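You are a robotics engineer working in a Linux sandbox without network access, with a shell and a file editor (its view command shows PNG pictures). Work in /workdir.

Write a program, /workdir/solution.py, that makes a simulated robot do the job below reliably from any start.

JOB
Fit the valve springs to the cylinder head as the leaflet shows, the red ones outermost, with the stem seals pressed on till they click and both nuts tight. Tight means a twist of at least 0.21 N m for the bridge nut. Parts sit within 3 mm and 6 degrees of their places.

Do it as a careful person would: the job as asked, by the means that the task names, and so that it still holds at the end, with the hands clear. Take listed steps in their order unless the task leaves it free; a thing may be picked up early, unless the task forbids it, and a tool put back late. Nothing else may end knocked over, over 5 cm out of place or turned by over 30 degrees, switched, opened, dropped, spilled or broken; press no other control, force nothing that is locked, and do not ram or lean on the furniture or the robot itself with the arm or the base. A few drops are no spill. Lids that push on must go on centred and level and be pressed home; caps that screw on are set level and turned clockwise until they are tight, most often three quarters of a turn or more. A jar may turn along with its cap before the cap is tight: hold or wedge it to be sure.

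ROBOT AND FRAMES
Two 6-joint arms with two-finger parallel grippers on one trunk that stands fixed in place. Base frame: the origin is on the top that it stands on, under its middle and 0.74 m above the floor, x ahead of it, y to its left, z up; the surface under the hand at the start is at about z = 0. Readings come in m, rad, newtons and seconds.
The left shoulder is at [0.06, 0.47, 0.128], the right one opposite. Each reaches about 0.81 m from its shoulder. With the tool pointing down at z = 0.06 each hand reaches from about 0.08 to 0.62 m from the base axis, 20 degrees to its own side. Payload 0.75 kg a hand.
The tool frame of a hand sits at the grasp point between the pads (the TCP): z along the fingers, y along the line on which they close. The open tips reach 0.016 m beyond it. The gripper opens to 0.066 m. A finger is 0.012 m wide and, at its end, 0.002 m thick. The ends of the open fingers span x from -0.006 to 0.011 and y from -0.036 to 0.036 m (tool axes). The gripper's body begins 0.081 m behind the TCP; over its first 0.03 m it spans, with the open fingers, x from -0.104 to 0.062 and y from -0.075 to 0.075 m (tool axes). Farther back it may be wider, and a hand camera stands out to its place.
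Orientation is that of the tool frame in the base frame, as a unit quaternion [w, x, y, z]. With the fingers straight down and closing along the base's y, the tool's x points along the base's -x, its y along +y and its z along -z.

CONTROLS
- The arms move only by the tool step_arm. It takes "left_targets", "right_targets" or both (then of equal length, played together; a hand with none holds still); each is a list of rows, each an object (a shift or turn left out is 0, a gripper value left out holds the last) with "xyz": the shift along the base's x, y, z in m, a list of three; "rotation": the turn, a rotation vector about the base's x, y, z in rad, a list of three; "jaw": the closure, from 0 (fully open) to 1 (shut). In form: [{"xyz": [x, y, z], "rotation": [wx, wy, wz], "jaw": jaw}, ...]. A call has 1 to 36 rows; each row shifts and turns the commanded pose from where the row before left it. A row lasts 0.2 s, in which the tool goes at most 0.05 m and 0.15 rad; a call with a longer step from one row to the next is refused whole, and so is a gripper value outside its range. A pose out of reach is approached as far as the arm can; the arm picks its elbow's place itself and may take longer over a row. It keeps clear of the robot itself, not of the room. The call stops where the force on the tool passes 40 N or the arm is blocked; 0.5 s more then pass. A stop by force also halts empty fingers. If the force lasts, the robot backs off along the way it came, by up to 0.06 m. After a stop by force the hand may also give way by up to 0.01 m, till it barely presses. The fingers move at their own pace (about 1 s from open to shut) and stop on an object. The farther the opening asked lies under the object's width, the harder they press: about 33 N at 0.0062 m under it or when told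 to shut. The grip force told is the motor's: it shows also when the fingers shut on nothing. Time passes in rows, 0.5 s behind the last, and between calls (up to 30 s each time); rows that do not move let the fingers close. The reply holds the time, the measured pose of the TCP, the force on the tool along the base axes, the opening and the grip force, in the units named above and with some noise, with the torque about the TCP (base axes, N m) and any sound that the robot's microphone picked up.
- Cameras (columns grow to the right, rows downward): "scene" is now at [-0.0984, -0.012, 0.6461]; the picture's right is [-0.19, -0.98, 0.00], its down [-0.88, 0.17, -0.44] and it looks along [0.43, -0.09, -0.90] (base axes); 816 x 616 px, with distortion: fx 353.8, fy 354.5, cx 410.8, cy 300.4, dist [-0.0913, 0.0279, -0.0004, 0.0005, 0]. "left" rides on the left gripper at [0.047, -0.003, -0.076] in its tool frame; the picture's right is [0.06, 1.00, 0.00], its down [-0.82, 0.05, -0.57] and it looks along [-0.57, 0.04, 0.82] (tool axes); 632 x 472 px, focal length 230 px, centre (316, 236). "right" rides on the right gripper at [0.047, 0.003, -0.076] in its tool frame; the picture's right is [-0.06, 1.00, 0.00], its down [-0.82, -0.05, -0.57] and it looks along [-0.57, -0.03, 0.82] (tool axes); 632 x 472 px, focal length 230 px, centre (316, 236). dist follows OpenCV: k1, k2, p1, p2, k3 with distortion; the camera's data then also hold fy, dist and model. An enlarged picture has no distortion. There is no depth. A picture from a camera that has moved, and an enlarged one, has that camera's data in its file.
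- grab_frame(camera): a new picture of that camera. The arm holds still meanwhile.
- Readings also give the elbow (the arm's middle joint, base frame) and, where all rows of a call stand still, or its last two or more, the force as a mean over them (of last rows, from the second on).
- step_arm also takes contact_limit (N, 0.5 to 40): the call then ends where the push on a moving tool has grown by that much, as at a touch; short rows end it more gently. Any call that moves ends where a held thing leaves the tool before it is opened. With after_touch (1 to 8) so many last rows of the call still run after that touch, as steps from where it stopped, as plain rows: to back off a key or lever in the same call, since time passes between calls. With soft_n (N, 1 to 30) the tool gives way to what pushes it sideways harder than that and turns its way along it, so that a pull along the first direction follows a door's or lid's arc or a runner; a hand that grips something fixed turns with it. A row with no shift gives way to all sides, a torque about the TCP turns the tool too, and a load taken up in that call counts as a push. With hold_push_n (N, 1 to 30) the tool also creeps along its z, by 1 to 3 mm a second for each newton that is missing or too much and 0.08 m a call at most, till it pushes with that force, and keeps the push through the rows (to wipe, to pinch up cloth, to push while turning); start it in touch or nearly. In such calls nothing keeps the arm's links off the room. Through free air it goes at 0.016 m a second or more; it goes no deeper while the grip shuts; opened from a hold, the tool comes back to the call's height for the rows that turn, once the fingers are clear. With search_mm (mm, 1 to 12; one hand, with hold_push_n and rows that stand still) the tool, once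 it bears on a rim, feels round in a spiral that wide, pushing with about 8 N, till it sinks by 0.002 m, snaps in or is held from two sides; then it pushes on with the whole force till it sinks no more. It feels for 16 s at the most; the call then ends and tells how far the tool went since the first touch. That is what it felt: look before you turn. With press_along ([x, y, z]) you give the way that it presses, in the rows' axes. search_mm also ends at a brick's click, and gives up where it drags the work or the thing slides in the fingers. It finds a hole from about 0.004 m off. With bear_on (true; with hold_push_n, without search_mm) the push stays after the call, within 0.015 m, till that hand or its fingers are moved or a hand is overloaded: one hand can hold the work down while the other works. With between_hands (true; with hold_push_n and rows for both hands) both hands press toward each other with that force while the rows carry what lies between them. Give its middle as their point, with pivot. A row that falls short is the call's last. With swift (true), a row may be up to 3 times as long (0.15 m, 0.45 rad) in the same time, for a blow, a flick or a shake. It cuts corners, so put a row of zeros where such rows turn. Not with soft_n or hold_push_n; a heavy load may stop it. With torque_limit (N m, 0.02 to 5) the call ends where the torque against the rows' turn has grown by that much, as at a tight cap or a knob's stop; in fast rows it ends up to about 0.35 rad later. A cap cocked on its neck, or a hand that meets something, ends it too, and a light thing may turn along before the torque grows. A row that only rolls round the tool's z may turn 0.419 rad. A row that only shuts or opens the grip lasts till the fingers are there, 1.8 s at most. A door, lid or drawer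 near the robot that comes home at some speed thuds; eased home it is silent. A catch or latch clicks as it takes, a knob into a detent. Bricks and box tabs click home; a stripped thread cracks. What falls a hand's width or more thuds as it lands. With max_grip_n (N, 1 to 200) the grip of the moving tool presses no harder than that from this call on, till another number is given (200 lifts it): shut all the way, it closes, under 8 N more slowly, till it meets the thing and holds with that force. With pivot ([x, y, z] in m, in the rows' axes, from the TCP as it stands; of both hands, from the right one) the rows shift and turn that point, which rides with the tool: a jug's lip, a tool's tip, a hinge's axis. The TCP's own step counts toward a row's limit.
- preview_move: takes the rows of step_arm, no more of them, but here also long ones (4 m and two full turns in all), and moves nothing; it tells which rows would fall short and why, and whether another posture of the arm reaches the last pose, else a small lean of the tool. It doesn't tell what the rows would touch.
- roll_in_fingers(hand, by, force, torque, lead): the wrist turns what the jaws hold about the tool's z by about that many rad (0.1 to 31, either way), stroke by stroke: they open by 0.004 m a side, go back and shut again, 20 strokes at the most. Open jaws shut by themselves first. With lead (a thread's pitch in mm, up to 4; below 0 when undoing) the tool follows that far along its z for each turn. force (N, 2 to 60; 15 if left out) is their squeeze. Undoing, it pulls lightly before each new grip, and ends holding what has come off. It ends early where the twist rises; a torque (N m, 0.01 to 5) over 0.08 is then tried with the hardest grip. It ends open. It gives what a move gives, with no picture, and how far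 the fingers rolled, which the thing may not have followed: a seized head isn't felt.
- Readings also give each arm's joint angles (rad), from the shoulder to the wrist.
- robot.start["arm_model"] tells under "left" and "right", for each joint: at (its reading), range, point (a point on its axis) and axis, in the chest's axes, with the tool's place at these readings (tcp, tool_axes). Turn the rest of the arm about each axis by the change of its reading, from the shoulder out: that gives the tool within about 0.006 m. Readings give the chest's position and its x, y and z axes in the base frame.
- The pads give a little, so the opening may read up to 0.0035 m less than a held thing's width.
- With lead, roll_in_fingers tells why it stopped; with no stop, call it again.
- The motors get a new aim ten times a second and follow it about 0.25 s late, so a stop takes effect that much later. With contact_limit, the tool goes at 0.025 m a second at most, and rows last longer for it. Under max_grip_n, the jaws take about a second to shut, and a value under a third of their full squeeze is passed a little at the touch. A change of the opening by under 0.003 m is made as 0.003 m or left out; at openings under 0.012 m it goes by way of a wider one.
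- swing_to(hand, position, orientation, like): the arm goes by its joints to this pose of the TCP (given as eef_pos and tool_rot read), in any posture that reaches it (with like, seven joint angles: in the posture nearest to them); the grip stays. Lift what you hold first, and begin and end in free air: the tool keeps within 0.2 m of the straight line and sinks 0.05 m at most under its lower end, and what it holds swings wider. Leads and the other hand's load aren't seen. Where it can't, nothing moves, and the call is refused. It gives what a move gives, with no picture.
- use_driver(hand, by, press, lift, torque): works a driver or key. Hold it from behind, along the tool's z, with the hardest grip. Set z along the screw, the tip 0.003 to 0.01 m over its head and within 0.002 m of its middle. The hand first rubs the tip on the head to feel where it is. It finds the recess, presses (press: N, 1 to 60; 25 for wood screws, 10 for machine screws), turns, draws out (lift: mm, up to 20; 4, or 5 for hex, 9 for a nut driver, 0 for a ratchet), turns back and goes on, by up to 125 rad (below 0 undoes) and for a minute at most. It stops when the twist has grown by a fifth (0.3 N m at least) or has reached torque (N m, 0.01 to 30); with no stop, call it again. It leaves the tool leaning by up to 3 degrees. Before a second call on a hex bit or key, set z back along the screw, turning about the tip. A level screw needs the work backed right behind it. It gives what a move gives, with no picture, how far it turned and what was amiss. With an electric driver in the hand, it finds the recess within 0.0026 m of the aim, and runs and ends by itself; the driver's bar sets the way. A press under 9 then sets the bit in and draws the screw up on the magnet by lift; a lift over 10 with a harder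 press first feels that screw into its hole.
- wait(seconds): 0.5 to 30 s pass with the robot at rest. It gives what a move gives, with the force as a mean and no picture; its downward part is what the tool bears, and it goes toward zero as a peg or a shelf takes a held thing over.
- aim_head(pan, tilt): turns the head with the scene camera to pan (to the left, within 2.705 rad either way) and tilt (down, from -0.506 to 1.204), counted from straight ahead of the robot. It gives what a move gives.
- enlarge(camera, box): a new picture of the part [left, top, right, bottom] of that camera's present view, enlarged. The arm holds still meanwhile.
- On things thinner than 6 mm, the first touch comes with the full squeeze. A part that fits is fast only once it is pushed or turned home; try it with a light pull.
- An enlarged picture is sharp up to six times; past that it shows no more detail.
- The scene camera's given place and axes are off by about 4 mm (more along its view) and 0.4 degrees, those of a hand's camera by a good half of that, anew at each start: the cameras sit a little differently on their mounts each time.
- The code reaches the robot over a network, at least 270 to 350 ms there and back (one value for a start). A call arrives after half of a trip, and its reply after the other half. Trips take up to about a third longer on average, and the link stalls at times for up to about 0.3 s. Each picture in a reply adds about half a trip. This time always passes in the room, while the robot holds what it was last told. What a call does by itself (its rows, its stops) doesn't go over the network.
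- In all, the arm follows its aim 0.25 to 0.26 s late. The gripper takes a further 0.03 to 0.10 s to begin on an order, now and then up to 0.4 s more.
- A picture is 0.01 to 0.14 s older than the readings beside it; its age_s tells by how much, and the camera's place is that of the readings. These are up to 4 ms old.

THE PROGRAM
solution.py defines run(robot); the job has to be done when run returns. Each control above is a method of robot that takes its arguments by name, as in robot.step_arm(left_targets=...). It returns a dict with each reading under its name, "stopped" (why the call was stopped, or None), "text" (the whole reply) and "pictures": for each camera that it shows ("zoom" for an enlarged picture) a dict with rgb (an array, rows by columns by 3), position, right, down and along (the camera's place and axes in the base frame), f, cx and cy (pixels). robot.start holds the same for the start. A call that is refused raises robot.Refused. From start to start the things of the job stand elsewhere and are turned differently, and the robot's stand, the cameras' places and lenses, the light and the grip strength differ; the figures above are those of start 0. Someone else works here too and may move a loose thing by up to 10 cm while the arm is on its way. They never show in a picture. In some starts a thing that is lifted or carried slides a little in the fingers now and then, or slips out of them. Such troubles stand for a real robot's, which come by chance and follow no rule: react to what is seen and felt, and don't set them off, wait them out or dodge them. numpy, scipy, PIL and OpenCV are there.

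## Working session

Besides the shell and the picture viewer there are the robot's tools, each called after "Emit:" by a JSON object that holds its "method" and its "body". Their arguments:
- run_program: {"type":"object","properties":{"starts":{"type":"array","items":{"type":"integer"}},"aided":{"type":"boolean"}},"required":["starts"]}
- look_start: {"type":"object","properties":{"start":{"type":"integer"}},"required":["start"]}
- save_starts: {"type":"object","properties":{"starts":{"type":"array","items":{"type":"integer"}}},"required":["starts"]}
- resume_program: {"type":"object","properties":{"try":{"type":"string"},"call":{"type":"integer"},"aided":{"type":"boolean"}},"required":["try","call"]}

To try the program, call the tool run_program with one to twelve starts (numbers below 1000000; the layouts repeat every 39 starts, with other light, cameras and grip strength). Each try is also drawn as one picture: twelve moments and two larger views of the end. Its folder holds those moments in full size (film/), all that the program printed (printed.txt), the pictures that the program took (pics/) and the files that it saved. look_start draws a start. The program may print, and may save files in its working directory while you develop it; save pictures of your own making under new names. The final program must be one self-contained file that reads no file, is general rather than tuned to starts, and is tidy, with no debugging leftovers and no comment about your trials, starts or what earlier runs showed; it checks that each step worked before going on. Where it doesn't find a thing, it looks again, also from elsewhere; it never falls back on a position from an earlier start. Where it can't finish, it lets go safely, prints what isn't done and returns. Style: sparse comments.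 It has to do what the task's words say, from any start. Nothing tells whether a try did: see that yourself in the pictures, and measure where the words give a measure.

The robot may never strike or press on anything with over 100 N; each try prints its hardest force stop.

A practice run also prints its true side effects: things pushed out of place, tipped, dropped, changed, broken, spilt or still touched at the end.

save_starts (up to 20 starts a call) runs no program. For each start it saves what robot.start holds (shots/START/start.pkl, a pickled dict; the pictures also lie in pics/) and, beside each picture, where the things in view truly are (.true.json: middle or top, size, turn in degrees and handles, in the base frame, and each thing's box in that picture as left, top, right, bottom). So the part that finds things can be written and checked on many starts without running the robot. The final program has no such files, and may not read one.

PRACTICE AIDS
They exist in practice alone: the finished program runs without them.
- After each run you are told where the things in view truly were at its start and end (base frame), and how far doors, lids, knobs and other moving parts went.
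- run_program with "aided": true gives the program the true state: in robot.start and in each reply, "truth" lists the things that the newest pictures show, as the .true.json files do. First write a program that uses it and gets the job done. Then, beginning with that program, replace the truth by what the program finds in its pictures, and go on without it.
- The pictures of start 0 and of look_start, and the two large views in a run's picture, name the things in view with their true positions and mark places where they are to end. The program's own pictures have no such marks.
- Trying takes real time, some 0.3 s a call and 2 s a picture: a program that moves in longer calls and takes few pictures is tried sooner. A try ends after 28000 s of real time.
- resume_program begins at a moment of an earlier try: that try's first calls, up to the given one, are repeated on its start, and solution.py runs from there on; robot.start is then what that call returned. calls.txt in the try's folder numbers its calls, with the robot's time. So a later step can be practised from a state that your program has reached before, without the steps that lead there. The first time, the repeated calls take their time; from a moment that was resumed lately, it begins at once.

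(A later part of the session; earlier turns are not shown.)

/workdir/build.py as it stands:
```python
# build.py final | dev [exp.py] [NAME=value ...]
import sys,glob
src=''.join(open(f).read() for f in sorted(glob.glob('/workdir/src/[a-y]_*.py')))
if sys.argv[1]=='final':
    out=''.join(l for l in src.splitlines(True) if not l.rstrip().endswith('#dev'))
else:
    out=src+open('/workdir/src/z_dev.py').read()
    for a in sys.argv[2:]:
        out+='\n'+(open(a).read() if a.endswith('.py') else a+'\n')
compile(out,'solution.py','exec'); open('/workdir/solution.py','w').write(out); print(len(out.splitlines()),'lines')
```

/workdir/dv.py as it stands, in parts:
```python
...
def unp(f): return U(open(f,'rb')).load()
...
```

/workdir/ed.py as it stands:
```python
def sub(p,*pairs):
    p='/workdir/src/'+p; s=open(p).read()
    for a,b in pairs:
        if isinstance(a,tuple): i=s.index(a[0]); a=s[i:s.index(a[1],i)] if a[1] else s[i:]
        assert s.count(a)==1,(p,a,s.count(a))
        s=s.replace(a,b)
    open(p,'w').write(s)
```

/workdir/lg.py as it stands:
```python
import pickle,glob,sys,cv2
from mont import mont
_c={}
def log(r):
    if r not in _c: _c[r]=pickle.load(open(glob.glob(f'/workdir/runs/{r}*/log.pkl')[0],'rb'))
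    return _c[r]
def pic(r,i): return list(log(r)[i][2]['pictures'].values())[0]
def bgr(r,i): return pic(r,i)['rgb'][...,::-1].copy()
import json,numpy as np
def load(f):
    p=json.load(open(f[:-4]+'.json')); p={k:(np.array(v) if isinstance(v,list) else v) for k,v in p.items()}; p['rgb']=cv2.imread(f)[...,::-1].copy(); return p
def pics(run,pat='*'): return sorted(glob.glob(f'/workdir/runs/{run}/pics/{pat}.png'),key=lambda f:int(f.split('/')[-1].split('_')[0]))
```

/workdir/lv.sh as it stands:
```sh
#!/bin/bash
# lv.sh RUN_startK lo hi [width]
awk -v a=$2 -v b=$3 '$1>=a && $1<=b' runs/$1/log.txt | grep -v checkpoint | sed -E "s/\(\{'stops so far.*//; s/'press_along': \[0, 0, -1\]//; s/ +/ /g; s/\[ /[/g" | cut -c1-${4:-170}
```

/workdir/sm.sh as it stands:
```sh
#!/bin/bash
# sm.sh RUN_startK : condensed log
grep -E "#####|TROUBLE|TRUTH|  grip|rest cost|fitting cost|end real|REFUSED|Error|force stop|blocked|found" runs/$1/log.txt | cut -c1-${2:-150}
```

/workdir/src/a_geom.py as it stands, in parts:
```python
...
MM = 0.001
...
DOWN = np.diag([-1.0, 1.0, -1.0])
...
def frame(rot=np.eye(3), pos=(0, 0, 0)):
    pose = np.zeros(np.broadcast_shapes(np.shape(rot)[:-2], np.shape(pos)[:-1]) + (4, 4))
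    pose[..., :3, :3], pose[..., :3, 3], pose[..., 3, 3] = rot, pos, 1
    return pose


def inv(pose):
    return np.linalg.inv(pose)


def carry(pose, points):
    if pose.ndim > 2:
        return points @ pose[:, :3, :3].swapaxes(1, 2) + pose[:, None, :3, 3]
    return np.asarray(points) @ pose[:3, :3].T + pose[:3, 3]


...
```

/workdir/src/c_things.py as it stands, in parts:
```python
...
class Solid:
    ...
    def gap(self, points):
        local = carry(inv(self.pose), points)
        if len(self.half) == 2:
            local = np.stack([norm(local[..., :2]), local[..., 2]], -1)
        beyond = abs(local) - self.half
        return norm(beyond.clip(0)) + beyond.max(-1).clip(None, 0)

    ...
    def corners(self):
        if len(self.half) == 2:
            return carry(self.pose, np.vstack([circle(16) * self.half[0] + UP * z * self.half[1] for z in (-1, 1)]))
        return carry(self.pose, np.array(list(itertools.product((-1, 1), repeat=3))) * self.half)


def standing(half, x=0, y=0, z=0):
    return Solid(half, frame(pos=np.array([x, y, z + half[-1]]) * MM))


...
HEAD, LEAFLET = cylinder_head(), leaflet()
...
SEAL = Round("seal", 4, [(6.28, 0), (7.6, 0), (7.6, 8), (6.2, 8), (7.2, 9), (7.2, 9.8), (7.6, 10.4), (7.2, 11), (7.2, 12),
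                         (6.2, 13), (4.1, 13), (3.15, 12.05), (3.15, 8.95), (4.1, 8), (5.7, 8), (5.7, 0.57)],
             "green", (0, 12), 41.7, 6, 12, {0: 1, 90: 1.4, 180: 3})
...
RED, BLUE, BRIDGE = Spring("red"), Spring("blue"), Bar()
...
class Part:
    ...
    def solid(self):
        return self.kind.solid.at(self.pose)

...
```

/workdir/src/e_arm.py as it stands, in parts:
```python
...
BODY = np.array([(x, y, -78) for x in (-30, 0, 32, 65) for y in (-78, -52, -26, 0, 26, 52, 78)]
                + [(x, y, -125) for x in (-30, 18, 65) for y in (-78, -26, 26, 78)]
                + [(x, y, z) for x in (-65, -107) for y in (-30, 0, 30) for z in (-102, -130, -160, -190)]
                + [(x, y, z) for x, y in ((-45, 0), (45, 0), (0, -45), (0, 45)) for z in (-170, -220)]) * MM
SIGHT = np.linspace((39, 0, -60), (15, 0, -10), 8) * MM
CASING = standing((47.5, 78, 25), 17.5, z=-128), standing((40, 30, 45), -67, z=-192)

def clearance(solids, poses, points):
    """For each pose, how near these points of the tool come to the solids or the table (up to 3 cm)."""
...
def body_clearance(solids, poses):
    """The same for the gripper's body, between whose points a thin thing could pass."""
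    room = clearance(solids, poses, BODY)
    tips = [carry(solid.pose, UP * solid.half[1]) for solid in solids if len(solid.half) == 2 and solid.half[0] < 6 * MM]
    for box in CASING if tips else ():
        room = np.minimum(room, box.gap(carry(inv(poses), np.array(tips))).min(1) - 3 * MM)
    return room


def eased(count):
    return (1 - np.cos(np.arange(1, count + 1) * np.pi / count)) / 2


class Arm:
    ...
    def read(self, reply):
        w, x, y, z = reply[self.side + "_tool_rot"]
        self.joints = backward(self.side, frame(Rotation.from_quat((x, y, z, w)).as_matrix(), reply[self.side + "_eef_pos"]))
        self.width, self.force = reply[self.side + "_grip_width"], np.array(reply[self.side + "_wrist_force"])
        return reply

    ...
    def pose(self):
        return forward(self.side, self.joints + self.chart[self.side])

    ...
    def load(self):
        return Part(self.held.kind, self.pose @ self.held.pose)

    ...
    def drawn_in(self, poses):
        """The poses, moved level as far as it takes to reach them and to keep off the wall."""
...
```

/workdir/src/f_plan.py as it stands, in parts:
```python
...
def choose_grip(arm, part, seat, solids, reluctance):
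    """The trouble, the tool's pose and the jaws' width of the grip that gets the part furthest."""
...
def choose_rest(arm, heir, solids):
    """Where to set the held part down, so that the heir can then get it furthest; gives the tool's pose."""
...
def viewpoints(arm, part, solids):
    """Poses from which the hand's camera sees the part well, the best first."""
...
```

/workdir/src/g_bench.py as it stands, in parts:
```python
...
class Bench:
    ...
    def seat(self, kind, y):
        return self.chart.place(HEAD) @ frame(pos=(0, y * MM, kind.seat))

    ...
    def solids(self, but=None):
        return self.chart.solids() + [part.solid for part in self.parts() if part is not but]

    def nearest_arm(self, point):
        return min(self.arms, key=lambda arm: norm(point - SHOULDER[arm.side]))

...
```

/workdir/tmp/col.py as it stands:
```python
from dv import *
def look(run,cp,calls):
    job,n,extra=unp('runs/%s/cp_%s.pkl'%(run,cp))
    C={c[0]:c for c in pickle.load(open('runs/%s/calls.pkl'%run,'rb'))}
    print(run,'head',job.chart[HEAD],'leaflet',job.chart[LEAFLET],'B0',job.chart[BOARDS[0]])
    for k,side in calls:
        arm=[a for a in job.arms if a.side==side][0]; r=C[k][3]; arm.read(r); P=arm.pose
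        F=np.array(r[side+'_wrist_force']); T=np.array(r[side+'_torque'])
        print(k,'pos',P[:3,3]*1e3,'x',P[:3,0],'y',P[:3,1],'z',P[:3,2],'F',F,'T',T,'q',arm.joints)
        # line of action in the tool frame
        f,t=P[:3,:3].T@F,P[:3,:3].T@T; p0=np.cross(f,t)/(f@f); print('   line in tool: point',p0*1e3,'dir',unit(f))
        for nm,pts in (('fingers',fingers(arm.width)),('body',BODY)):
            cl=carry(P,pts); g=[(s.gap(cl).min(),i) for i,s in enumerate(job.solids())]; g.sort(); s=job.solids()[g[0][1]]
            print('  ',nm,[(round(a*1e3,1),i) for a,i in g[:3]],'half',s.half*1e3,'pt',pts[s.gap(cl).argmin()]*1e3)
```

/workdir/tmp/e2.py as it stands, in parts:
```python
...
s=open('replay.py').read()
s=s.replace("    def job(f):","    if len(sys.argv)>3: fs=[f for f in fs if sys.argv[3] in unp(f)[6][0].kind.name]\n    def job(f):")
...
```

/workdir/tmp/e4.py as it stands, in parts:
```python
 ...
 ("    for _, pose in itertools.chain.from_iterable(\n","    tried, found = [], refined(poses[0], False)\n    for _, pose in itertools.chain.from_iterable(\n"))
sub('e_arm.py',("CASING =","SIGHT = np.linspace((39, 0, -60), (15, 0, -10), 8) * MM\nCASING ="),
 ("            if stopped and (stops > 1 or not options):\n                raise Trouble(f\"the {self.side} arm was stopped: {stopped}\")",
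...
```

```bash
cd /workdir && grep -E "recheck (blue|red)" runs/023_start21/log.txt | head -8 | cut -c1-100; ./py - <<'E'
from dv import *
job,n,extra=unp('runs/023_start21/cp_adv_seal25_0.pkl'); print(job.loose)
C=pickle.load(open('runs/023_start21/calls.pkl','rb'))
last=None
for c in C[:170]:
    if 'truth' in c[3]:
        b=sorted(tuple(t['centre'])+(t['tilt'],) for t in c[3]['truth'] if 'blue valve' in t['name'] and t['centre'][1]<0.3)
        if b and b!=last: print(c[0],b); last=b
E
```

```text
  44    83   recheck blue spring 0.34 [319.8 164.1 33.5] t0 moved [-11.36 -27.25  -1.29]
  85   164   recheck blue spring 0.30 [341.6 340.6 20.5] t177 moved [-0.22  0.23  0.6 ]
 206   385   recheck red spring 0.32 [407.7 194.8 19.3] t0 moved [ 1.13 -0.5  -0.5 ]
 251   456   recheck red spring 0.26 [407.3 194.8 18.7] t2 moved [-0.41  0.05 -0.64]
 252   456   recheck red spring 0.37 [366.2 246.2 33.3] t0 moved [ 1.61  1.37 -2.65]
 255   466   recheck red spring 0.33 [366.7 246.7 33.3] t0 moved [0.43 0.53 0.01]
 260   474   recheck red spring 0.35 [367.1 245.8 61.9] t0 moved [-0.18 -0.33  0.37]
 263   479   recheck red spring 0.27 [329.7 -122.6 151.3] t1 moved [-0.07 -0.07 -0.37]
[retainer 0.43 [389.8 -362.1 19.3] t1, retainer 0.43 [377.4 -247.4 19.4] t1, retainer 0.41 [388.7 -309.2 18.9] t1, retainer 0.38 [313.4 -221.4 12.5] t30, nut 0.38 [249.7 -452.0 7.7] t0, nut 0.37 [287.1 -342.0 10.2] t27, seal 0.18 [249.4 297.3 7.6] t91, blue spring 0.34 [319.8 164.1 33.5] t0, blue spring 0.30 [341.6 340.6 20.5] t177, red spring 0.35 [364.6 244.8 36.0] t0, red spring 0.30 [406.5 195.2 19.8] t0, bridge 0.50 [483.6 -414.7 14.6] t9]
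1 [(0.33, 0.19, 0.034, 0)]
40 [(0.317, 0.163, 0.034, 0)]
134 [(0.317, 0.164, 0.034, 1)]
135 [(0.316, 0.164, 0.034, 2)]
136 [(0.316, 0.165, 0.034, 0)]
138 [(0.341, 0.214, 0.027, 90)]
```

```bash
cd /workdir && ./py - <<'E'
from ed import sub
sub('e_arm.py',
('for z in (-102, -130, -160, -190)]','for z in (-95, -130, -160, -190)]'),
('standing((40, 30, 45), -67, z=-192)','standing((40, 30, 48), -67, z=-191)'),
(('''    """The same for the gripper's body''','''def eased'''),'''    """The same for the gripper's body, between whose points a small thing could pass."""
    room = clearance(solids, poses, BODY)
    rims = np.vstack([np.zeros(3)] + [solid.corners[::3] for solid in solids if solid.half[0] < 0.016])
    rims = rims[(rims[:, 2] > 0.02) & (cKDTree(poses[:, :3, 3]).query(rims)[0] < 0.2)]
    for box in CASING if len(rims) else ():
        room = np.minimum(room, box.gap(carry(inv(poses), rims)).min(1) - MM)
    return room


'''))
exec(open('tmp/col.py').read())
job,n,extra=unp('runs/023_start21/cp_adv_seal25_0.pkl'); arm=job.arms[0]
C={c[0]:c for c in pickle.load(open('runs/023_start21/calls.pkl','rb'))}
for k in (131,133,136):
    arm.read(C[k][3]); print(body_clearance(job.solids(),arm.pose[None])*1e3)
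part=[p for p in job.loose if p.kind is SEAL][0]
t=time.time(); choose_grip(arm,part,job.seat(SEAL,25),job.solids(part),0); print(time.time()-t)
t=time.time(); viewpoints(arm,part,job.solids(part)); print(time.time()-t)
part=[p for p in job.loose if p.kind is RED][0]
t=time.time(); choose_grip(arm,part,job.seat(RED,75),job.solids(part),0); print(time.time()-t)
print(arm.drawn_in(frame(DOWN,(0.62,0.47,0.1)))[:3,3], arm.drawn_in(frame(DOWN,(0.62,0.47,0.1))[None])[0,:3,3], job.chart[HEAD])
E
```

```text
[-2.844]
[-6.464]
[-8.639]
  grip seal tilt 91 lean 0 [ 3.   0.  11.8] cost 0.0 [inf inf 4.2 inf]
0.13073110580444336
0.09063482284545898
  grip red spring tilt 0 lean 0 [ 3.5  0.  20.3] cost 0.0 [ 0.  3. inf]
4.101171970367432
[0.608 0.47  0.1  ] [0.608 0.47  0.1  ] [ 0.327 -0.048  0.007]
```

```bash
cd /workdir && ./py build.py dev
```

```text
2064 lines
```

Emit:
{"method": "run_program", "body": {"starts": [17,29,12,18,25,35,36,20], "aided": true}}

```text
start 17: the program ran to its end; ended at 1421 s after 746 calls; force stops 0; side effects: none; picture: runs/024_start17/film.png
truly, at the start (base frame, m): red valve spring middle [0.156, 0.163, 0.013], turned 89.0 degrees; spring retainer middle [0.247, -0.284, 0.019], turned -55.0 degrees; blue valve spring middle [0.167, 0.38, 0.013], turned 40.0 degrees; spring retainer middle [0.168, -0.306, 0.005], turned -4.0 degrees; blue valve spring middle [0.271, 0.243, 0.034], turned -157.0 degrees; spring retainer middle [0.204, -0.507, 0.012], turned 172.0 degrees; red valve spring middle [0.141, 0.296, 0.013], turned 87.0 degrees; spring retainer middle [0.376, -0.258, 0.005], turned 5.0 degrees; spring bridge middle [0.367, -0.399, 0.017], turned -2.0 degrees; stem seal middle [0.228, 0.207, 0.021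], turned -86.0 degrees; stem seal middle [0.229, 0.262, 0.021], turned -15.0 degrees; stem seal middle [0.331, 0.193, 0.007], turned -132.0 degrees; stem seal middle [0.23, 0.14, 0.021], turned 56.0 degrees; bridge nut middle [0.213, -0.45, 0.022], turned -90.0 degrees; bridge nut middle [0.38, -0.459, 0.008], turned -106.0 degrees; retainer board middle [0.265, -0.365, 0.011], turned -90.0 degrees
truly, at the end (base frame, m): red valve spring middle [0.226, -0.125, 0.092], turned -60.0 degrees; spring retainer middle [0.225, 0.025, 0.112], turned -26.0 degrees; blue valve spring middle [0.225, -0.025, 0.092], turned 45.0 degrees; spring retainer middle [0.225, -0.026, 0.112], turned 66.0 degrees; blue valve spring middle [0.225, -0.075, 0.092], turned 176.0 degrees; spring retainer middle [0.226, -0.125, 0.112], turned -90.0 degrees; red valve spring middle [0.225, 0.025, 0.092], turned 45.0 degrees; spring retainer middle [0.225, -0.075, 0.112], turned 6.0 degrees; spring bridge middle [0.225, -0.05, 0.122], turned 90.0 degrees; bridge nut middle [0.225, -0.163, 0.134], turned -133.0 degrees; bridge nut middle [0.225, 0.063, 0.134], turned -37.0 degrees; retainer board middle [0.265, -0.365, 0.011], turned -90.0 degrees; spring board middle [0.24, 0.24, 0.01], turned -90.0 degrees
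All parts are fitted and both nuts are tight.

start 29: the program ran to its end; ended at 1365 s after 719 calls; force stops 0; side effects: none; picture: runs/024_start29/film.png
truly, at the start (base frame, m): red valve spring middle [0.388, 0.306, 0.013], turned 97.0 degrees; spring retainer middle [0.3, -0.313, 0.019], turned 57.0 degrees; blue valve spring middle [0.32, 0.418, 0.034], turned -90.0 degrees; spring retainer middle [0.269, -0.19, 0.019], turned 81.0 degrees; blue valve spring middle [0.194, 0.334, 0.013], turned 91.0 degrees; spring retainer middle [0.251, -0.131, 0.005], turned -114.0 degrees; red valve spring middle [0.265, 0.482, 0.013], turned 0.0 degrees; spring retainer middle [0.339, -0.248, 0.019], turned 98.0 degrees; spring bridge middle [0.388, -0.288, 0.019], turned -96.0 degrees; stem seal middle [0.295, 0.294, 0.021], turned -141.0 degrees; stem seal middle [0.389, 0.411, 0.007], turned -51.0 degrees; stem seal middle [0.235, 0.223, 0.007], turned -131.0 degrees; stem seal middle [0.221, 0.421, 0.007], turned -154.0 degrees; bridge nut middle [0.312, -0.425, 0.015], turned 5.0 degrees; bridge nut middle [0.23, -0.317, 0.008], turned -176.0 degrees; retainer board middle [0.333, -0.282, 0.011], turned -96.0 degrees
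truly, at the end (base frame, m): red valve spring middle [0.275, -0.026, 0.092], turned -74.0 degrees; spring retainer middle [0.275, 0.025, 0.112], turned 118.0 degrees; blue valve spring middle [0.275, 0.025, 0.092], turned -136.0 degrees; spring retainer middle [0.276, 0.075, 0.112], turned 94.0 degrees; blue valve spring middle [0.275, 0.074, 0.092], turned 87.0 degrees; spring retainer middle [0.276, 0.126, 0.112], turned -56.0 degrees; red valve spring middle [0.275, 0.125, 0.092], turned -75.0 degrees; spring retainer middle [0.275, -0.026, 0.112], turned 106.0 degrees; spring bridge middle [0.275, 0.049, 0.122], turned -90.0 degrees; bridge nut middle [0.275, -0.063, 0.134], turned 119.0 degrees; bridge nut middle [0.275, 0.163, 0.134], turned -140.0 degrees; spring board middle [0.29, 0.34, 0.01], turned -90.0 degrees; retainer board middle [0.333, -0.282, 0.011], turned -96.0 degrees
All parts are fitted and both nuts are tight.

start 12: the program ran to its end; ended at 1789 s after 977 calls; force stops 0; side effects: none; picture: runs/024_start12/film.png
truly, at the start (base frame, m): red valve spring middle [0.395, 0.122, 0.02], turned 78.0 degrees; spring retainer middle [0.363, -0.246, 0.019], turned -54.0 degrees; blue valve spring middle [0.396, 0.26, 0.02], turned 102.0 degrees; spring retainer middle [0.351, -0.315, 0.019], turned -57.0 degrees; blue valve spring middle [0.314, 0.203, 0.034], turned -3.0 degrees; spring retainer middle [0.474, -0.463, 0.005], turned -145.0 degrees; red valve spring middle [0.244, 0.14, 0.013], turned 100.0 degrees; spring retainer middle [0.468, -0.343, 0.005], turned 34.0 degrees; spring bridge middle [0.42, -0.365, 0.019], turned -90.0 degrees; stem seal middle [0.332, 0.103, 0.007], turned -80.0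 degrees; stem seal middle [0.41, 0.221, 0.007], turned -45.0 degrees; stem seal middle [0.31, 0.293, 0.021], turned -173.0 degrees; stem seal middle [0.348, 0.23, 0.021], turned -79.0 degrees; bridge nut middle [0.36, -0.45, 0.022], turned -64.0 degrees; bridge nut middle [0.254, -0.436, 0.008], turned -37.0 degrees; twin head middle [0.325, -0.05, 0.071], turned -90.0 degrees
truly, at the end (base frame, m): red valve spring middle [0.325, -0.125, 0.092], turned 86.0 degrees; spring retainer middle [0.325, -0.025, 0.112], turned -53.0 degrees; blue valve spring middle [0.325, -0.024, 0.092], turned 57.0 degrees; spring retainer middle [0.326, 0.026, 0.112], turned -25.0 degrees; blue valve spring middle [0.325, -0.075, 0.092], turned 11.0 degrees; spring retainer middle [0.325, -0.124, 0.112], turned -100.0 degrees; red valve spring middle [0.325, 0.025, 0.092], turned -137.0 degrees; spring bridge middle [0.325, -0.05, 0.122], turned -90.0 degrees; bridge nut middle [0.325, 0.063, 0.134], turned -173.0 degrees; bridge nut middle [0.325, -0.163, 0.134], turned -45.0 degrees; retainer board middle [0.365, -0.365, 0.011], turned -90.0 degrees; spring board middle [0.325, 0.232, 0.01], turned -81.0 degrees
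All parts are fitted and both nuts are tight.

start 18: the program ran to its end; ended at 951 s after 550 calls; force stops 0; side effects: none; picture: runs/024_start18/film.png
truly, at the start (base frame, m): red valve spring middle [0.264, 0.372, 0.034], turned -174.0 degrees; spring retainer middle [0.38, -0.339, 0.005], turned -12.0 degrees; blue valve spring middle [0.209, 0.393, 0.02], turned -58.0 degrees; spring retainer middle [0.166, -0.24, 0.005], turned 159.0 degrees; blue valve spring middle [0.263, 0.249, 0.034], turned -41.0 degrees; spring retainer middle [0.175, -0.195, 0.008], turned 29.0 degrees; red valve spring middle [0.339, 0.213, 0.02], turned 25.0 degrees; spring retainer middle [0.25, -0.421, 0.019], turned -120.0 degrees; spring bridge middle [0.317, -0.328, 0.019], turned -91.0 degrees; stem seal middle [0.278, 0.196, 0.021], turned 34.0 degrees; stem seal middle [0.303, 0.38, 0.021], turned 27.0 degrees; stem seal middle [0.206, 0.283, 0.021], turned 163.0 degrees; stem seal middle [0.216, 0.174, 0.021], turned 82.0 degrees; bridge nut middle [0.172, -0.411, 0.014], turned 94.0 degrees; bridge nut middle [0.247, -0.243, 0.022], turned -138.0 degrees; twin head middle [0.225, 0.0, 0.071], turned -90.0 degrees
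truly, at the end (base frame, m): red valve spring middle [0.225, 0.075, 0.092], turned 146.0 degrees; spring retainer middle [0.225, -0.025, 0.112], turned 31.0 degrees; blue valve spring middle [0.225, 0.025, 0.092], turned -96.0 degrees; spring retainer middle [0.224, 0.074, 0.112], turned -142.0 degrees; blue valve spring middle [0.225, -0.025, 0.092], turned -73.0 degrees; spring retainer middle [0.225, -0.075, 0.112], turned -78.0 degrees; red valve spring middle [0.225, -0.075, 0.092], turned -4.0 degrees; spring retainer middle [0.225, 0.024, 0.112], turned -35.0 degrees; spring bridge middle [0.225, -0.001, 0.122], turned -90.0 degrees; stem seal middle [0.225, -0.075, 0.085], turned -109.0 degrees; stem seal middle [0.225, -0.025, 0.085], turned -37.0 degrees; stem seal middle [0.225, 0.025, 0.085], turned 146.0 degrees; stem seal middle [0.225, 0.075, 0.085], turned -32.0 degrees; bridge nut middle [0.069, -0.115, 0.015], turned -150.0 degrees; bridge nut middle [0.247, -0.243, 0.022], turned -138.0 degrees; retainer board middle [0.262, -0.326, 0.011], turned -91.0 degrees
Stopped: there is no place to put a nut down.
Not done: 2 x nut not fitted, 2 x nut not tight.

start 25: the program ran to its end; ended at 1476 s after 762 calls; force stops 0; side effects: none; picture: runs/024_start25/film.png
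truly, at the start (base frame, m): red valve spring middle [0.37, 0.266, 0.034], turned -90.0 degrees; spring retainer middle [0.354, -0.238, 0.019], turned 104.0 degrees; blue valve spring middle [0.353, 0.36, 0.02], turned 26.0 degrees; spring retainer middle [0.475, -0.225, 0.005], turned 70.0 degrees; blue valve spring middle [0.326, 0.279, 0.034], turned -121.0 degrees; spring retainer middle [0.421, -0.26, 0.019], turned 144.0 degrees; red valve spring middle [0.267, 0.24, 0.02], turned 72.0 degrees; spring retainer middle [0.276, -0.502, 0.008], turned 20.0 degrees; spring bridge middle [0.483, -0.396, 0.005], turned -93.0 degrees; stem seal middle [0.346, 0.125, 0.007], turned -35.0 degrees; stem seal middle [0.327, 0.216, 0.021], turned 51.0 degrees; stem seal middle [0.441, 0.178, 0.007], turned 67.0 degrees; stem seal middle [0.282, 0.161, 0.021], turned -53.0 degrees; bridge nut middle [0.304, -0.308, 0.022], turned 41.0 degrees; bridge nut middle [0.276, -0.388, 0.014], turned 109.0 degrees; twin head middle [0.325, -0.05, 0.071], turned -90.0 degrees
truly, at the end (base frame, m): red valve spring middle [0.325, 0.025, 0.092], turned -121.0 degrees; spring retainer middle [0.324, 0.026, 0.112], turned 106.0 degrees; blue valve spring middle [0.325, -0.025, 0.092], turned -18.0 degrees; blue valve spring middle [0.325, -0.075, 0.092], turned -168.0 degrees; red valve spring middle [0.325, -0.125, 0.092], turned 15.0 degrees; spring retainer middle [0.325, -0.125, 0.112], turned 9.0 degrees; spring bridge middle [0.325, -0.05, 0.122], turned -90.0 degrees; stem seal middle [0.325, -0.125, 0.085], turned -8.0 degrees; stem seal middle [0.325, -0.075, 0.085], turned -84.0 degrees; bridge nut middle [0.325, -0.163, 0.134], turned 13.0 degrees; bridge nut middle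 [0.325, 0.063, 0.134], turned -27.0 degrees; retainer board middle [0.365, -0.365, 0.011], turned -90.0 degrees; spring board middle [0.34, 0.24, 0.01], turned -90.0 degrees
All parts are fitted and both nuts are tight.

start 35: the program ran to its end; ended at 1606 s after 820 calls; force stops 0; side effects: none; picture: runs/024_start35/film.png
truly, at the start (base frame, m): red valve spring middle [0.393, 0.275, 0.034], turned 176.0 degrees; spring retainer middle [0.35, -0.383, 0.019], turned 108.0 degrees; blue valve spring middle [0.352, 0.376, 0.013], turned 180.0 degrees; spring retainer middle [0.279, -0.346, 0.02], turned 38.0 degrees; blue valve spring middle [0.366, 0.188, 0.034], turned -117.0 degrees; spring retainer middle [0.467, -0.282, 0.005], turned 157.0 degrees; red valve spring middle [0.291, 0.244, 0.034], turned -156.0 degrees; spring retainer middle [0.347, -0.224, 0.012], turned -2.0 degrees; spring bridge middle [0.395, -0.364, 0.019], turned -89.0 degrees; stem seal middle [0.316, 0.152, 0.021], turned 45.0 degrees; stem seal middle [0.275, 0.124, 0.007], turned -103.0 degrees; stem seal middle [0.413, 0.214, 0.007], turned -107.0 degrees; stem seal middle [0.261, 0.176, 0.007], turned 20.0 degrees; bridge nut middle [0.281, -0.485, 0.022], turned 155.0 degrees; bridge nut middle [0.265, -0.295, 0.022], turned -20.0 degrees; twin head middle [0.325, -0.05, 0.071], turned -90.0 degrees
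truly, at the end (base frame, m): red valve spring middle [0.325, -0.126, 0.092], turned -168.0 degrees; spring retainer middle [0.324, -0.024, 0.112], turned 156.0 degrees; blue valve spring middle [0.325, -0.025, 0.092], turned 104.0 degrees; spring retainer middle [0.325, 0.025, 0.112], turned 39.0 degrees; blue valve spring middle [0.325, -0.075, 0.092], turned -168.0 degrees; red valve spring middle [0.324, 0.025, 0.092], turned -163.0 degrees; spring retainer middle [0.324, -0.126, 0.112], turned -43.0 degrees; spring bridge middle [0.325, -0.051, 0.122], turned -90.0 degrees; stem seal middle [0.325, -0.125, 0.085], turned 40.0 degrees; bridge nut middle [0.325, -0.163, 0.134], turned 95.0 degrees; bridge nut middle [0.325, 0.063, 0.135], turned 41.0 degrees; retainer board middle [0.34, -0.365, 0.011], turned -89.0 degrees; spring board middle [0.34, 0.24, 0.01], turned -90.0 degrees
All parts are fitted and both nuts are tight.

start 36: the program ran to its end; ended at 1425 s after 767 calls; force stops 0; side effects: none; picture: runs/024_start36/film.png
truly, at the start (base frame, m): red valve spring middle [0.279, 0.136, 0.034], turned 3.0 degrees; spring retainer middle [0.229, -0.241, 0.012], turned -95.0 degrees; blue valve spring middle [0.334, 0.372, 0.013], turned 173.0 degrees; spring retainer middle [0.434, -0.316, 0.005], turned -159.0 degrees; blue valve spring middle [0.363, 0.117, 0.013], turned -135.0 degrees; spring retainer middle [0.297, -0.412, 0.019], turned 56.0 degrees; red valve spring middle [0.184, 0.13, 0.013], turned 139.0 degrees; spring retainer middle [0.255, -0.294, 0.019], turned -127.0 degrees; spring bridge middle [0.37, -0.365, 0.019], turned -90.0 degrees; stem seal middle [0.238, 0.329, 0.021], turned -116.0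 degrees; stem seal middle [0.263, 0.201, 0.021], turned 103.0 degrees; stem seal middle [0.22, 0.226, 0.007], turned -162.0 degrees; stem seal middle [0.293, 0.176, 0.021], turned 89.0 degrees; bridge nut middle [0.313, -0.339, 0.022], turned -85.0 degrees; bridge nut middle [0.263, -0.469, 0.022], turned 69.0 degrees; twin head middle [0.275, -0.05, 0.071], turned -90.0 degrees
truly, at the end (base frame, m): red valve spring middle [0.275, -0.125, 0.092], turned 19.0 degrees; spring retainer middle [0.276, -0.125, 0.112], turned 134.0 degrees; blue valve spring middle [0.274, -0.075, 0.092], turned 103.0 degrees; spring retainer middle [0.274, -0.076, 0.112], turned -131.0 degrees; blue valve spring middle [0.275, -0.025, 0.092], turned 129.0 degrees; spring retainer middle [0.275, -0.025, 0.112], turned 99.0 degrees; red valve spring middle [0.275, 0.025, 0.092], turned 60.0 degrees; spring retainer middle [0.275, 0.025, 0.112], turned -72.0 degrees; spring bridge middle [0.275, -0.05, 0.122], turned -90.0 degrees; bridge nut middle [0.275, 0.063, 0.134], turned -60.0 degrees; bridge nut middle [0.275, -0.163, 0.134], turned 74.0 degrees; retainer board middle [0.315, -0.365, 0.011], turned -90.0 degrees; spring board middle [0.29, 0.24, 0.01], turned -90.0 degrees
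All parts are fitted and both nuts are tight.

start 20: the program ran to its end; ended at 158 s after 77 calls; force stops 0; side effects: none; picture: runs/024_start20/film.png
truly, at the start (base frame, m): red valve spring middle [0.329, 0.273, 0.034], turned -98.0 degrees; spring retainer middle [0.309, -0.338, 0.019], turned -25.0 degrees; blue valve spring middle [0.224, 0.257, 0.034], turned 115.0 degrees; spring retainer middle [0.238, -0.255, 0.005], turned 36.0 degrees; blue valve spring middle [0.301, 0.215, 0.034], turned -91.0 degrees; spring retainer middle [0.245, -0.391, 0.008], turned 28.0 degrees; red valve spring middle [0.321, 0.17, 0.034], turned 53.0 degrees; spring retainer middle [0.347, -0.483, 0.019], turned 23.0 degrees; spring bridge middle [0.421, -0.47, 0.017], turned 101.0 degrees; stem seal middle [0.316, 0.121, 0.007], turned 52.0 degrees; stem seal middle [0.256, 0.375, 0.007], turned -152.0 degrees; stem seal middle [0.251, 0.141, 0.021], turned 130.0 degrees; stem seal middle [0.266, 0.226, 0.021], turned 1.0 degrees; bridge nut middle [0.242, -0.472, 0.01], turned -99.0 degrees; bridge nut middle [0.404, -0.258, 0.022], turned 119.0 degrees; twin head middle [0.275, -0.05, 0.071], turned -90.0 degrees
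truly, at the end (base frame, m): red valve spring middle [0.329, 0.273, 0.034], turned -98.0 degrees; spring retainer middle [0.309, -0.338, 0.019], turned -25.0 degrees; blue valve spring middle [0.224, 0.257, 0.034], turned 115.0 degrees; spring retainer middle [0.238, -0.255, 0.005], turned 36.0 degrees; blue valve spring middle [0.301, 0.215, 0.034], turned -91.0 degrees; spring retainer middle [0.245, -0.391, 0.008], turned 28.0 degrees; red valve spring middle [0.321, 0.17, 0.034], turned 53.0 degrees; spring retainer middle [0.347, -0.483, 0.019], turned 23.0 degrees; spring bridge middle [0.421, -0.47, 0.017], turned 101.0 degrees; stem seal middle [0.316, 0.121, 0.007], turned 52.0 degrees; stem seal middle [0.387, 0.401, 0.007], turned -180.0 degrees; stem seal middle [0.251, 0.141, 0.021], turned 130.0 degrees; stem seal middle [0.266, 0.226, 0.021], turned 1.0 degrees; bridge nut middle [0.242, -0.472, 0.01], turned -99.0 degrees; bridge nut middle [0.404, -0.258, 0.022], turned 119.0 degrees; retainer board middle [0.335, -0.378, 0.011], turned -90.0 degrees
Stopped: there is no place to put a seal down.
Not done: 4 x seal not fitted, 2 x red spring not fitted, 2 x blue spring not fitted, 4 x retainer not fitted, 1 x bridge not fitted, 2 x nut not fitted, 4 x seal not heard to click, 2 x nut not tight.
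```

```bash
cd /workdir; ./sm.sh 024_start20 | tail -28; echo; ./sm.sh 024_start18 | tail -32 | head -16; for k in 17 29 12 25 35 36; do echo "== $k"; grep -E "TROUBLE|force stop|blocked|REFUSED" runs/024_start$k/log.txt | cut -c1-130; done
```

```text
  60   114   rest cost inf False
  60   114 TROUBLE there is no place to put a seal down
  62   119 ##### advance seal -75 attempt 4
  62   119   fitting cost inf left lean 142
  62   119   rest cost inf False
  62   119 TROUBLE there is no place to put a seal down
  64   123 ##### advance seal -75 attempt 5
  64   123   fitting cost inf left lean 142
  64   123   rest cost inf False
  64   123 TROUBLE there is no place to put a seal down
  66   127 ##### advance seal -75 attempt 6
  66   127   fitting cost inf left lean 142
  66   127   rest cost inf False
  66   127 TROUBLE there is no place to put a seal down
  67   129 ##### advance seal -75 attempt 7
  67   129   fitting cost inf left lean 142
  67   129   rest cost inf False
  67   129 TROUBLE there is no place to put a seal down
  68   131 ##### advance seal -75 attempt 8
  68   131   fitting cost inf left lean 142
  68   131   rest cost inf False
  68   131 TROUBLE there is no place to put a seal down
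  69   133 ##### advance seal -75 attempt 9
  69   133   fitting cost inf left lean 142
  69   133   rest cost inf False
  69   133 TROUBLE there is no place to put a seal down
  70   135   rest cost 6.5 (seal 0.00 [390.0 400.0 7.6] t90, 'lean 52')
  77   158 end real 198 cpu 35 rss 326

 531   906   rest cost inf False
 531   906 TROUBLE there is no place to put a nut down
 533   910 ##### advance nut 113 attempt 3
 533   910   fitting cost inf right lean 75
 533   910   rest cost inf False
 533   910 TROUBLE there is no place to put a nut down
 535   914 ##### advance nut 113 attempt 4
 535   914   fitting cost inf right lean 75
 535   914   rest cost inf False
 535   914 TROUBLE there is no place to put a nut down
 537   918 ##### advance nut 113 attempt 5
 537   918   fitting cost inf right lean 75
 537   918   rest cost inf False
 537   918 TROUBLE there is no place to put a nut down
 539   922 ##### advance nut 113 attempt 6
 539   922   fitting cost inf right lean 75
== 17
== 29
== 12
 598  1030 TROUBLE a nut did not go on
 666  1142 TROUBLE a nut does not sit right
== 25
== 35
 585  1052 TROUBLE a nut did not go on
 607  1085 TROUBLE a nut did not go on
== 36
 553   922 TROUBLE a nut did not go on
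```

```bash
cd /workdir && ./sm.sh 024_start20 | head -22 | tail -8;  ./sm.sh 024_start18 | grep -A8 "advance nut 113 attempt 0"; ./py - <<'E'
from dv import *
import dv
for run,cp,y in (('024_start20','adv_seal-75_1',-75),('024_start18','adv_nut113_1',113)):
    job=unp('runs/%s/cp_%s.pkl'%(run,cp))[0]; arm=[a for a in job.arms if a.held][0]; heir=job.nearest_arm(job.seat(arm.held.kind,y)[:3,3])
    print(run,arm.side,heir.side,arm.held.pose[:3,2],arm.held.middle,job.chart[HEAD])
    orig=dv.trouble; log=[]
    def spy(a,tools,w,s,rise=0.015):
        r=orig(a,tools,w,s,rise); log.append((a.side,tools[0,:3,3].round(2),r.min().round(1),(np.degrees(np.arccos(-tools[:,2,2])).min().round()))); return r
    dv.trouble=spy; choose_rest(arm,heir,job.solids()); dv.trouble=orig
    for a,b in zip(log[::2],log[1::2]): print(a[1][:2],'heir',a[2],'arm',b[2],'lean',b[3])
E
```

```text
  41    68   found retainer 0.41 [246.5 -390.9 9.5] t33
  41    68   found retainer 0.40 [347.7 -482.7 20.8] t2
  41    68 ##### advance seal -75 attempt 0
  45    85   grip seal tilt 180 lean 38 [ 3.2  0.  13.7] cost 0.5 [inf inf 5.  9.4]
  54   102   fitting cost inf left lean 142
  54   102   rest cost inf False
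  54   102 TROUBLE there is no place to put a seal down
  56   106 ##### advance seal -75 attempt 1
 505   856 ##### advance nut 113 attempt 0
 509   864   grip nut tilt 63 lean 51 [ 1.52  0.   16.32] cost 5.4 [ 1. inf  7. inf]
 515   878 TROUBLE the right hand met something
 518   882 ##### advance nut 113 attempt 1
 522   888   grip nut tilt 63 lean 30 [ 1.09  0.   13.95] cost 0.6 [inf inf 7.3 inf]
 529   901   fitting cost inf right lean 75
 529   901   rest cost inf False
 529   901 TROUBLE there is no place to put a nut down
 531   906 ##### advance nut 113 attempt 2
024_start20 left right [-0.62  -0.017  0.785] [ 0.004 -0.     0.014] [ 0.278 -0.051 -0.002]
  rest cost inf False
[0.11 0.  ] heir 0.1 arm inf lean 142.0
[ 0.11 -0.02] heir 0.0 arm inf lean 142.0
[ 0.11 -0.04] heir 0.0 arm inf lean 142.0
[0.13 0.02] heir 0.0 arm inf lean 142.0
[ 0.11 -0.06] heir 0.0 arm inf lean 142.0
[0.13 0.04] heir 0.0 arm inf lean 142.0
[ 0.09 -0.08] heir 0.0 arm inf lean 142.0
[ 0.11 -0.08] heir 0.0 arm inf lean 142.0
[0.09 0.  ] heir inf arm inf lean 142.0
[ 0.13 -0.06] heir 0.0 arm inf lean 142.0
[ 0.09 -0.06] heir 0.4 arm inf lean 142.0
[0.09 0.02] heir inf arm inf lean 142.0
[0.12 0.  ] heir inf arm inf lean 52.0
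[ 0.12 -0.02] heir inf arm inf lean 52.0
[ 0.12 -0.04] heir 1.8 arm inf lean 52.0
[0.14 0.02] heir inf arm inf lean 52.0
[ 0.12 -0.06] heir 0.9 arm inf lean 52.0
[0.14 0.04] heir inf arm 1.0 lean 52.0
[ 0.1  -0.08] heir 0.7 arm inf lean 52.0
[ 0.12 -0.08] heir 0.9 arm inf lean 52.0
[0.1 0. ] heir inf arm 1.6 lean 52.0
[ 0.14 -0.06] heir 1.1 arm inf lean 52.0
[ 0.1  -0.06] heir 0.8 arm inf lean 52.0
[0.1  0.02] heir inf arm 1.3 lean 52.0
[0.1 0. ] heir inf arm inf lean 38.0
[ 0.1  -0.02] heir inf arm inf lean 38.0
[ 0.1  -0.04] heir 1.8 arm inf lean 38.0
[0.12 0.02] heir inf arm inf lean 38.0
[ 0.1  -0.06] heir 0.9 arm inf lean 38.0
[0.12 0.04] heir inf arm 1.3 lean 38.0
[ 0.08 -0.08] heir 0.7 arm inf lean 38.0
[ 0.1  -0.08] heir 0.9 arm inf lean 38.0
[0.08 0.  ] heir inf arm 0.9 lean 38.0
[ 0.12 -0.06] heir 1.1 arm inf lean 38.0
[ 0.08 -0.06] heir 0.8 arm inf lean 38.0
[0.08 0.02] heir inf arm 1.4 lean 38.0<stdin>:8: RuntimeWarning: invalid value encountered in arccos
Traceback (most recent call last):
  File "<stdin>", line 4, in <module>
IndexError: list index out of range
```

```bash
cd /workdir && ./lv.sh 024_start18 509 516 150; ./py - <<'E'
exec(open('tmp/col.py').read())
look('024_start18','adv_nut113_0',[(513,'right'),(514,'right'),(515,'right')])
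E
./lv.sh 024_start36 530 554 150 | grep -v recheck
```

```text
 509 864 recheck nut 0.36 [169.1 -408.1 14.8] t63 moved [-1.33 3.22 2.04]
 509 864 over seat [-54.96 -521.1 -119.67] tilt 63.1
 509 864 grip nut tilt 63 lean 51 [1.52 0. 16.32] cost 5.4 [1. inf 7. inf]
 510 867 > step r 1 [0. 0. 0.] 0.36363636363636376 pos [202.3 -408. 103.4] F [0.5 0. 0.1] w 42.6 
 511 872 > step r 21 [-29.6 31.9 -65.6] pos [174.8 -377. 39. ] F [-0.4 0.2 1.9] w 42.6 
 512 872 recheck nut 0.40 [168.5 -412.3 13.4] t63 moved [-0.65 -4.24 -1.44]
 513 874 > step r 2 [-3.6 -1.9 -1.3] pos [171.4 -380.2 37.3] F [1.4 3.5 -0.9] w 42.6 
 514 876 > step r 3 [6.8 -11.9 -11.1] {'contact_limit': 18} pos [174. -384. 31.6] F [0.3 -0.6 -0.5] w 42.3 stopped in row 3 (right hand): the force on
 515 878 > step r 3 [3.1 -10.3 -6.3] {'contact_limit': 18} pos [174.3 -384.3 31.3] F [-1.5 2.2 2. ] w 42.1 stopped in row 3 (right hand): the force on
 515 878 TROUBLE the right hand met something
 516 879 > step l 1 [0. 0. 0.] 0.38181818181818183 pos [250.1 468.2 298.6] F [-1.1 -0.1 -0.9] w 40.7 
024_start18 head [0.224 0.    0.002] leaflet [0.411 0.089 0.13 ] B0 [0.258 0.276 0.055]
513 pos [ 159.104 -389.382   33.967] x [-0.878 -0.471  0.086] y [-0.359  0.529 -0.769] z [ 0.317 -0.705 -0.634] F [ 1.4  3.5 -0.9] T [-0.14 -0.03  0.07] q [ 1.442  0.08   2.562 -0.535  1.33   1.192]
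   line in tool: point [-11.062 -27.152 -15.627] dir [-0.763  0.527 -0.375]
   fingers [(np.float64(5.5), 1), (np.float64(9.9), 37), (np.float64(21.6), 29)] half [112.  10.] pt [ 8.5 21.3 15.8]
   body [(np.float64(3.2), 2), (np.float64(35.6), 1), (np.float64(38.8), 38)] half [75. 90.] pt [ 65. -78. -78.]
514 pos [ 161.717 -393.392   28.411] x [-0.874 -0.479  0.086] y [-0.364  0.527 -0.768] z [ 0.323 -0.702 -0.635] F [ 0.3 -0.6 -0.5] T [0.05 0.05 0.1 ] q [ 1.432  0.092  2.58  -0.553  1.298  1.198]
   line in tool: point [ 86.835 -72.544  -1.783] dir [-0.021 -0.05   0.999]
   fingers [(np.float64(4.9), 1), (np.float64(7.2), 37), (np.float64(18.9), 29)] half [112.  10.] pt [ 8.5  21.15 15.8 ]
   body [(np.float64(1.3), 2), (np.float64(28.3), 1), (np.float64(34.4), 38)] half [75. 90.] pt [ 65. -78. -78.]
515 pos [ 162.022 -393.766   28.134] x [-0.873 -0.48   0.085] y [-0.363  0.523 -0.771] z [ 0.325 -0.704 -0.631] F [-1.5  2.2  2. ] T [-0.01  0.11 -0.07] q [ 1.433  0.097  2.58  -0.556  1.298  1.201]
   line in tool: point [33.761 16.271  5.105] dir [ 0.128  0.046 -0.991]
   fingers [(np.float64(4.9), 1), (np.float64(7.1), 37), (np.float64(18.4), 29)] half [112.  10.] pt [ 8.5  21.05 15.8 ]
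   body [(np.float64(1.3), 2), (np.float64(27.4), 1), (np.float64(33.9), 38)] half [75. 90.] pt [ 65. -78. -78.]
 530 891 > step r 3 [-7. -3.5 -18.1] {'contact_limit': 18} pos [263.9 -466.7 33.6] F [-0.3 0.9 2.2] w 42.2 
 531 892 > step r 2 [5.8 0.9 3.4] {'contact_limit': 18} pos [265.2 -467.1 34. ] F [-3.2 1.1 0.6] w 42.2 
 531 892 miss [0.01 -0.01 0.12 -2. -3.43 4.98]
 532 894 > step r 1 [0. 0. 0.] 1.0 pos [266. -467. 33.6] F [-1.2 0.3 -0.4] w 28.8 
 532 894 closed 28.8 force [-1.2 0.3 -0.4]
 533 896 > step r 7 [1. 1. 32.2] pos [265.6 -467.6 63.1] F [0.7 0.4 -3.4] w 28.8 
 534 896 held [2.81 -0.03 11.74] [0.13 -0. -0.99] width 28.8
 534 896 fitting cost 0.0 right lean 7
 535 900 > step r 16 [7.8 305.9 115.3] pos [280.2 -163.7 178.7] F [-0.3 -1.7 -0.4] w 28.8 
 536 900 sight head 0.65 7 [-0.77 -2.14 -0.11 -0.38 -0.3 0.11]
 537 900 held [2.88 -0.07 11.68] [0.13 0. -0.99] width 28.8
 538 903 > step r 3 [-3.8 -2.8 -16.2] pos [277.7 -165.4 165.4] F [0.7 0.3 0.3] w 28.8 
 539 903 sight head 0.57 7 [-0.59 1.31 0.78 0.56 -0.33 0.14]
 540 903 held [2.83 -0.05 11.76] [0.13 0. -0.99] width 28.8
 541 906 > step r 2 [2.5 3.5 4.1] pos [278. -163.5 165.4] F [-3.1 -4. -1.8] w 28.8 
 542 908 > step r 6 [-0.4 -4.1 -12.8] pos [277.6 -164.3 160.7] F [-0.6 -1.2 10.6] w 28.8 
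 543 910 > step r 8 [0. 0. 0.] {'hold_push_n': 3.0, } pos [276.4 -165.4 160.8] F [-0.2 -1. 8.1] w 28.8 
 544 910 sight head 0.55 7 [-0.27 -0.2 -0.57 -0.21 -0.41 0.04]
 545 910 held [2.9 -0.07 11.67] [0.12 0. -0.99] width 28.8
 545 910 over seat [-2.15 -2.42 13.72] tilt 0.8
 546 915 > step r 10 [0. 0. 0.] {'hold_push_n': 5.5, } pos [276.5 -165.3 160.8] F [-0.2 0. 7.3] w 28.8 
 547 916 > step r 4 [0. 0. 0.] {'hold_push_n': 2.0, } pos [276.2 -165.7 160.9] F [-1.5 -1.1 0. ] w 28.8 
 548 916 sight head 0.57 7 [-0.53 1.14 0.73 0.77 -0.23 0.2 ]
 549 916 held [2.85 -0.07 11.73] [0.13 0. -0.99] width 28.8
 549 916 over seat [-2.29 -3.04 13.7 ] tilt 0.7
 550 921 > step r 10 [0. 0. 0.] {'hold_push_n': 7.5, } pos [276.7 -165.1 160.8] F [0.1 -1.4 9.1] w 28.8 
 551 922 > step r 4 [0. 0. 0.] {'hold_push_n': 2.0, } pos [276.1 -165.9 160.8] F [-3.8 -1.8 1.7] w 28.8 
 552 922 sight head 0.56 7 [-0.53 0.59 0.55 0.62 -0.22 0.25]
 553 922 held [2.86 -0.04 11.71] [0.13 0. -0.99] width 28.8
 553 922 over seat [-2.4 -3.36 13.73] tilt 0.6
 553 922 TROUBLE a nut did not go on
 554 926 > step l 1 [0. 0. 0.] 0.38181818181818183 pos [246.8 469.7 296.4] F [-0.7 0.4 -1.2] w 40.8 
```

```bash
cd /workdir && awk '$1==514' runs/024_start18/log.txt | cut -c100-420; ./lv.sh 024_start12 580 680 150 | grep -E "####|over seat|TROUBLE|TRUTH|fitting|grip|sight"; ./lv.sh 024_start35 560 630 150 | grep -E "####|over seat|TROUBLE|TRUTH|fitting|grip"
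```

```text
[ 0.3 -0.6 -0.5] w 42.3 stopped in row 3 (right hand): the force on the tool changed by as much as was asked (hand on the robot's body); the commanded pose now lies on the row's line, as far along as the tool got  {'stopped in row 3 (right hand)': "the force on the tool changed by as much as was asked (hand on the robot
 580 1007 sight head 0.52 7 [0.53 -0.37 -1.4 0.23 -0.48 0.09]
 583 1010 sight head 0.58 7 [0.53 -0.22 -1.28 0.34 -0.39 0.26]
 589 1018 sight head 0.59 7 [0.38 -0.44 -0.64 0.25 -0.37 0.11]
 590 1018 over seat [1.1 2.28 14.47] tilt 0.8
 593 1024 sight head 0.59 7 [0.44 0.19 -1.04 0.42 -0.39 0.22]
 594 1024 over seat [0.77 1.89 14.63] tilt 1.3
 597 1030 sight head 0.59 7 [0.47 0.42 -1.06 0.5 -0.35 0.2 ]
 598 1030 over seat [1.16 2.15 14.3 ] tilt 1.9
 598 1030 TROUBLE a nut did not go on
 600 1035 ##### advance nut 113 attempt 1
 600 1035 fitting cost 0.2 right lean 27
 602 1038 sight head 0.53 7 [-0.99 0.37 0.37 0.17 0.21 -0.42]
 605 1040 sight head 0.57 7 [-0.22 0.23 0.03 0.17 0.13 -0.23]
 610 1048 sight head 0.61 7 [0.03 -0.05 -0.06 0.1 0.02 -0. ]
 611 1048 over seat [0.68 1.57 13.52] tilt 6.3
 614 1054 sight head 0.64 7 [0.27 -0.06 0.03 0.11 0. 0.07]
 615 1054 over seat [0.45 0.06 8.94] tilt 6.9
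 618 1060 sight head 0.71 7 [-0.1 0.23 -0.16 0.15 0.02 0.07]
 619 1060 TRUTH bridge nut [0.325, 0.063, 0.142] tilt 0
 619 1060 over seat [0.17 0.02 7.92] tilt 0.3
 619 1060 ##### advance nut -113 attempt 0
 622 1068 sight retainer board 0.37 13 [-0.31 -0.15 1.24 -0.04 0.25 -0.15]
 625 1072 sight retainer board 0.38 13 [-1.4 0.36 1.08 0.38 0.28 0.36]
 626 1072 over seat [-71.56 -272.11 -126.35] tilt 0.7
 626 1072 grip nut tilt 1 lean 8 [3.17 0. 12.28] cost 0.0 [0. 3. inf inf]
 634 1084 fitting cost 0.0 right lean 7
 636 1088 sight head 0.65 7 [-0.74 0.01 0.97 0.23 -0.1 0.07]
 640 1093 sight head 0.59 7 [-0.12 -0.05 0.59 0.28 -0.07 0.06]
 645 1100 sight head 0.60 7 [0.13 0.08 0.35 0.27 -0.03 0.05]
 646 1100 over seat [0.51 0.09 7.41] tilt 0.6
 649 1105 sight head 0.56 7 [-0.19 -0.08 0.61 0.42 -0.16 0.13]
 650 1105 TRUTH bridge nut [0.325, -0.163, 0.142] tilt 0
 650 1105 over seat [0.42 0.26 7.25] tilt 0.5
 650 1105 ##### run_down 113 0.001 attempt 0
 654 1116 sight head 0.62 7 [-0.02 -0.88 -0.11 0.08 -0.05 -0.09]
 655 1116 TRUTH bridge nut [0.325, 0.063, 0.142] tilt 0
 655 1116 over seat [0.49 -0.53 7.39] tilt 0.8
 655 1116 over seat [0.49 -0.53 7.39] tilt 0.8
 665 1142 sight head 0.63 7 [-0.08 -0.71 -0.42 0.24 -0. -0.09]
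 666 1142 TRUTH bridge nut [0.41, 0.178, 0.008] tilt 0
 666 1142 TROUBLE a nut does not sit right
 669 1148 ##### run_down 113 0.001 attempt 1
 669 1148 ##### advance nut 113 attempt 0
 672 1156 sight head 0.66 7 [0.66 0.64 -0.61 0.17 -0.6 0.19]
 675 1161 sight head 0.52 7 [-0.66 -0.18 0.29 -0.04 -0.22 -0.05]
 678 1169 sight head 0.69 7 [-0.16 0.02 -0.34 -0.14 0.58 0.18]
 564 1020 fitting cost 0.0 right lean 1
 577 1039 over seat [-0.79 -2.72 13.77] tilt 0.4
 581 1045 over seat [-0.87 -2.73 13.79] tilt 0.5
 585 1052 over seat [-1.54 -3.02 14.01] tilt 0.3
 585 1052 TROUBLE a nut did not go on
 587 1057 ##### advance nut -113 attempt 1
 587 1057 fitting cost 0.0 right lean 1
 599 1072 over seat [-0.15 -2.49 14.6 ] tilt 0.6
 603 1078 over seat [-1.07 -3.82 14.78] tilt 0.3
 607 1085 over seat [-0.82 -3.88 14.8 ] tilt 0.6
 607 1085 TROUBLE a nut did not go on
 609 1090 ##### advance nut -113 attempt 2
 609 1090 fitting cost 0.1 right lean 1
 620 1106 over seat [0.67 0.56 8.52] tilt 0.8
 624 1111 TRUTH bridge nut [0.325, -0.163, 0.142] tilt 0
 624 1111 over seat [0.21 0.54 8.56] tilt 0.8
 624 1111 ##### run_down 113 0.001 attempt 0
 629 1122 TRUTH bridge nut [0.325, 0.063, 0.142] tilt 0
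 629 1122 over seat [0.87 -0.3 7.52] tilt 0.5
 629 1122 over seat [0.87 -0.3 7.52] tilt 0.5
```

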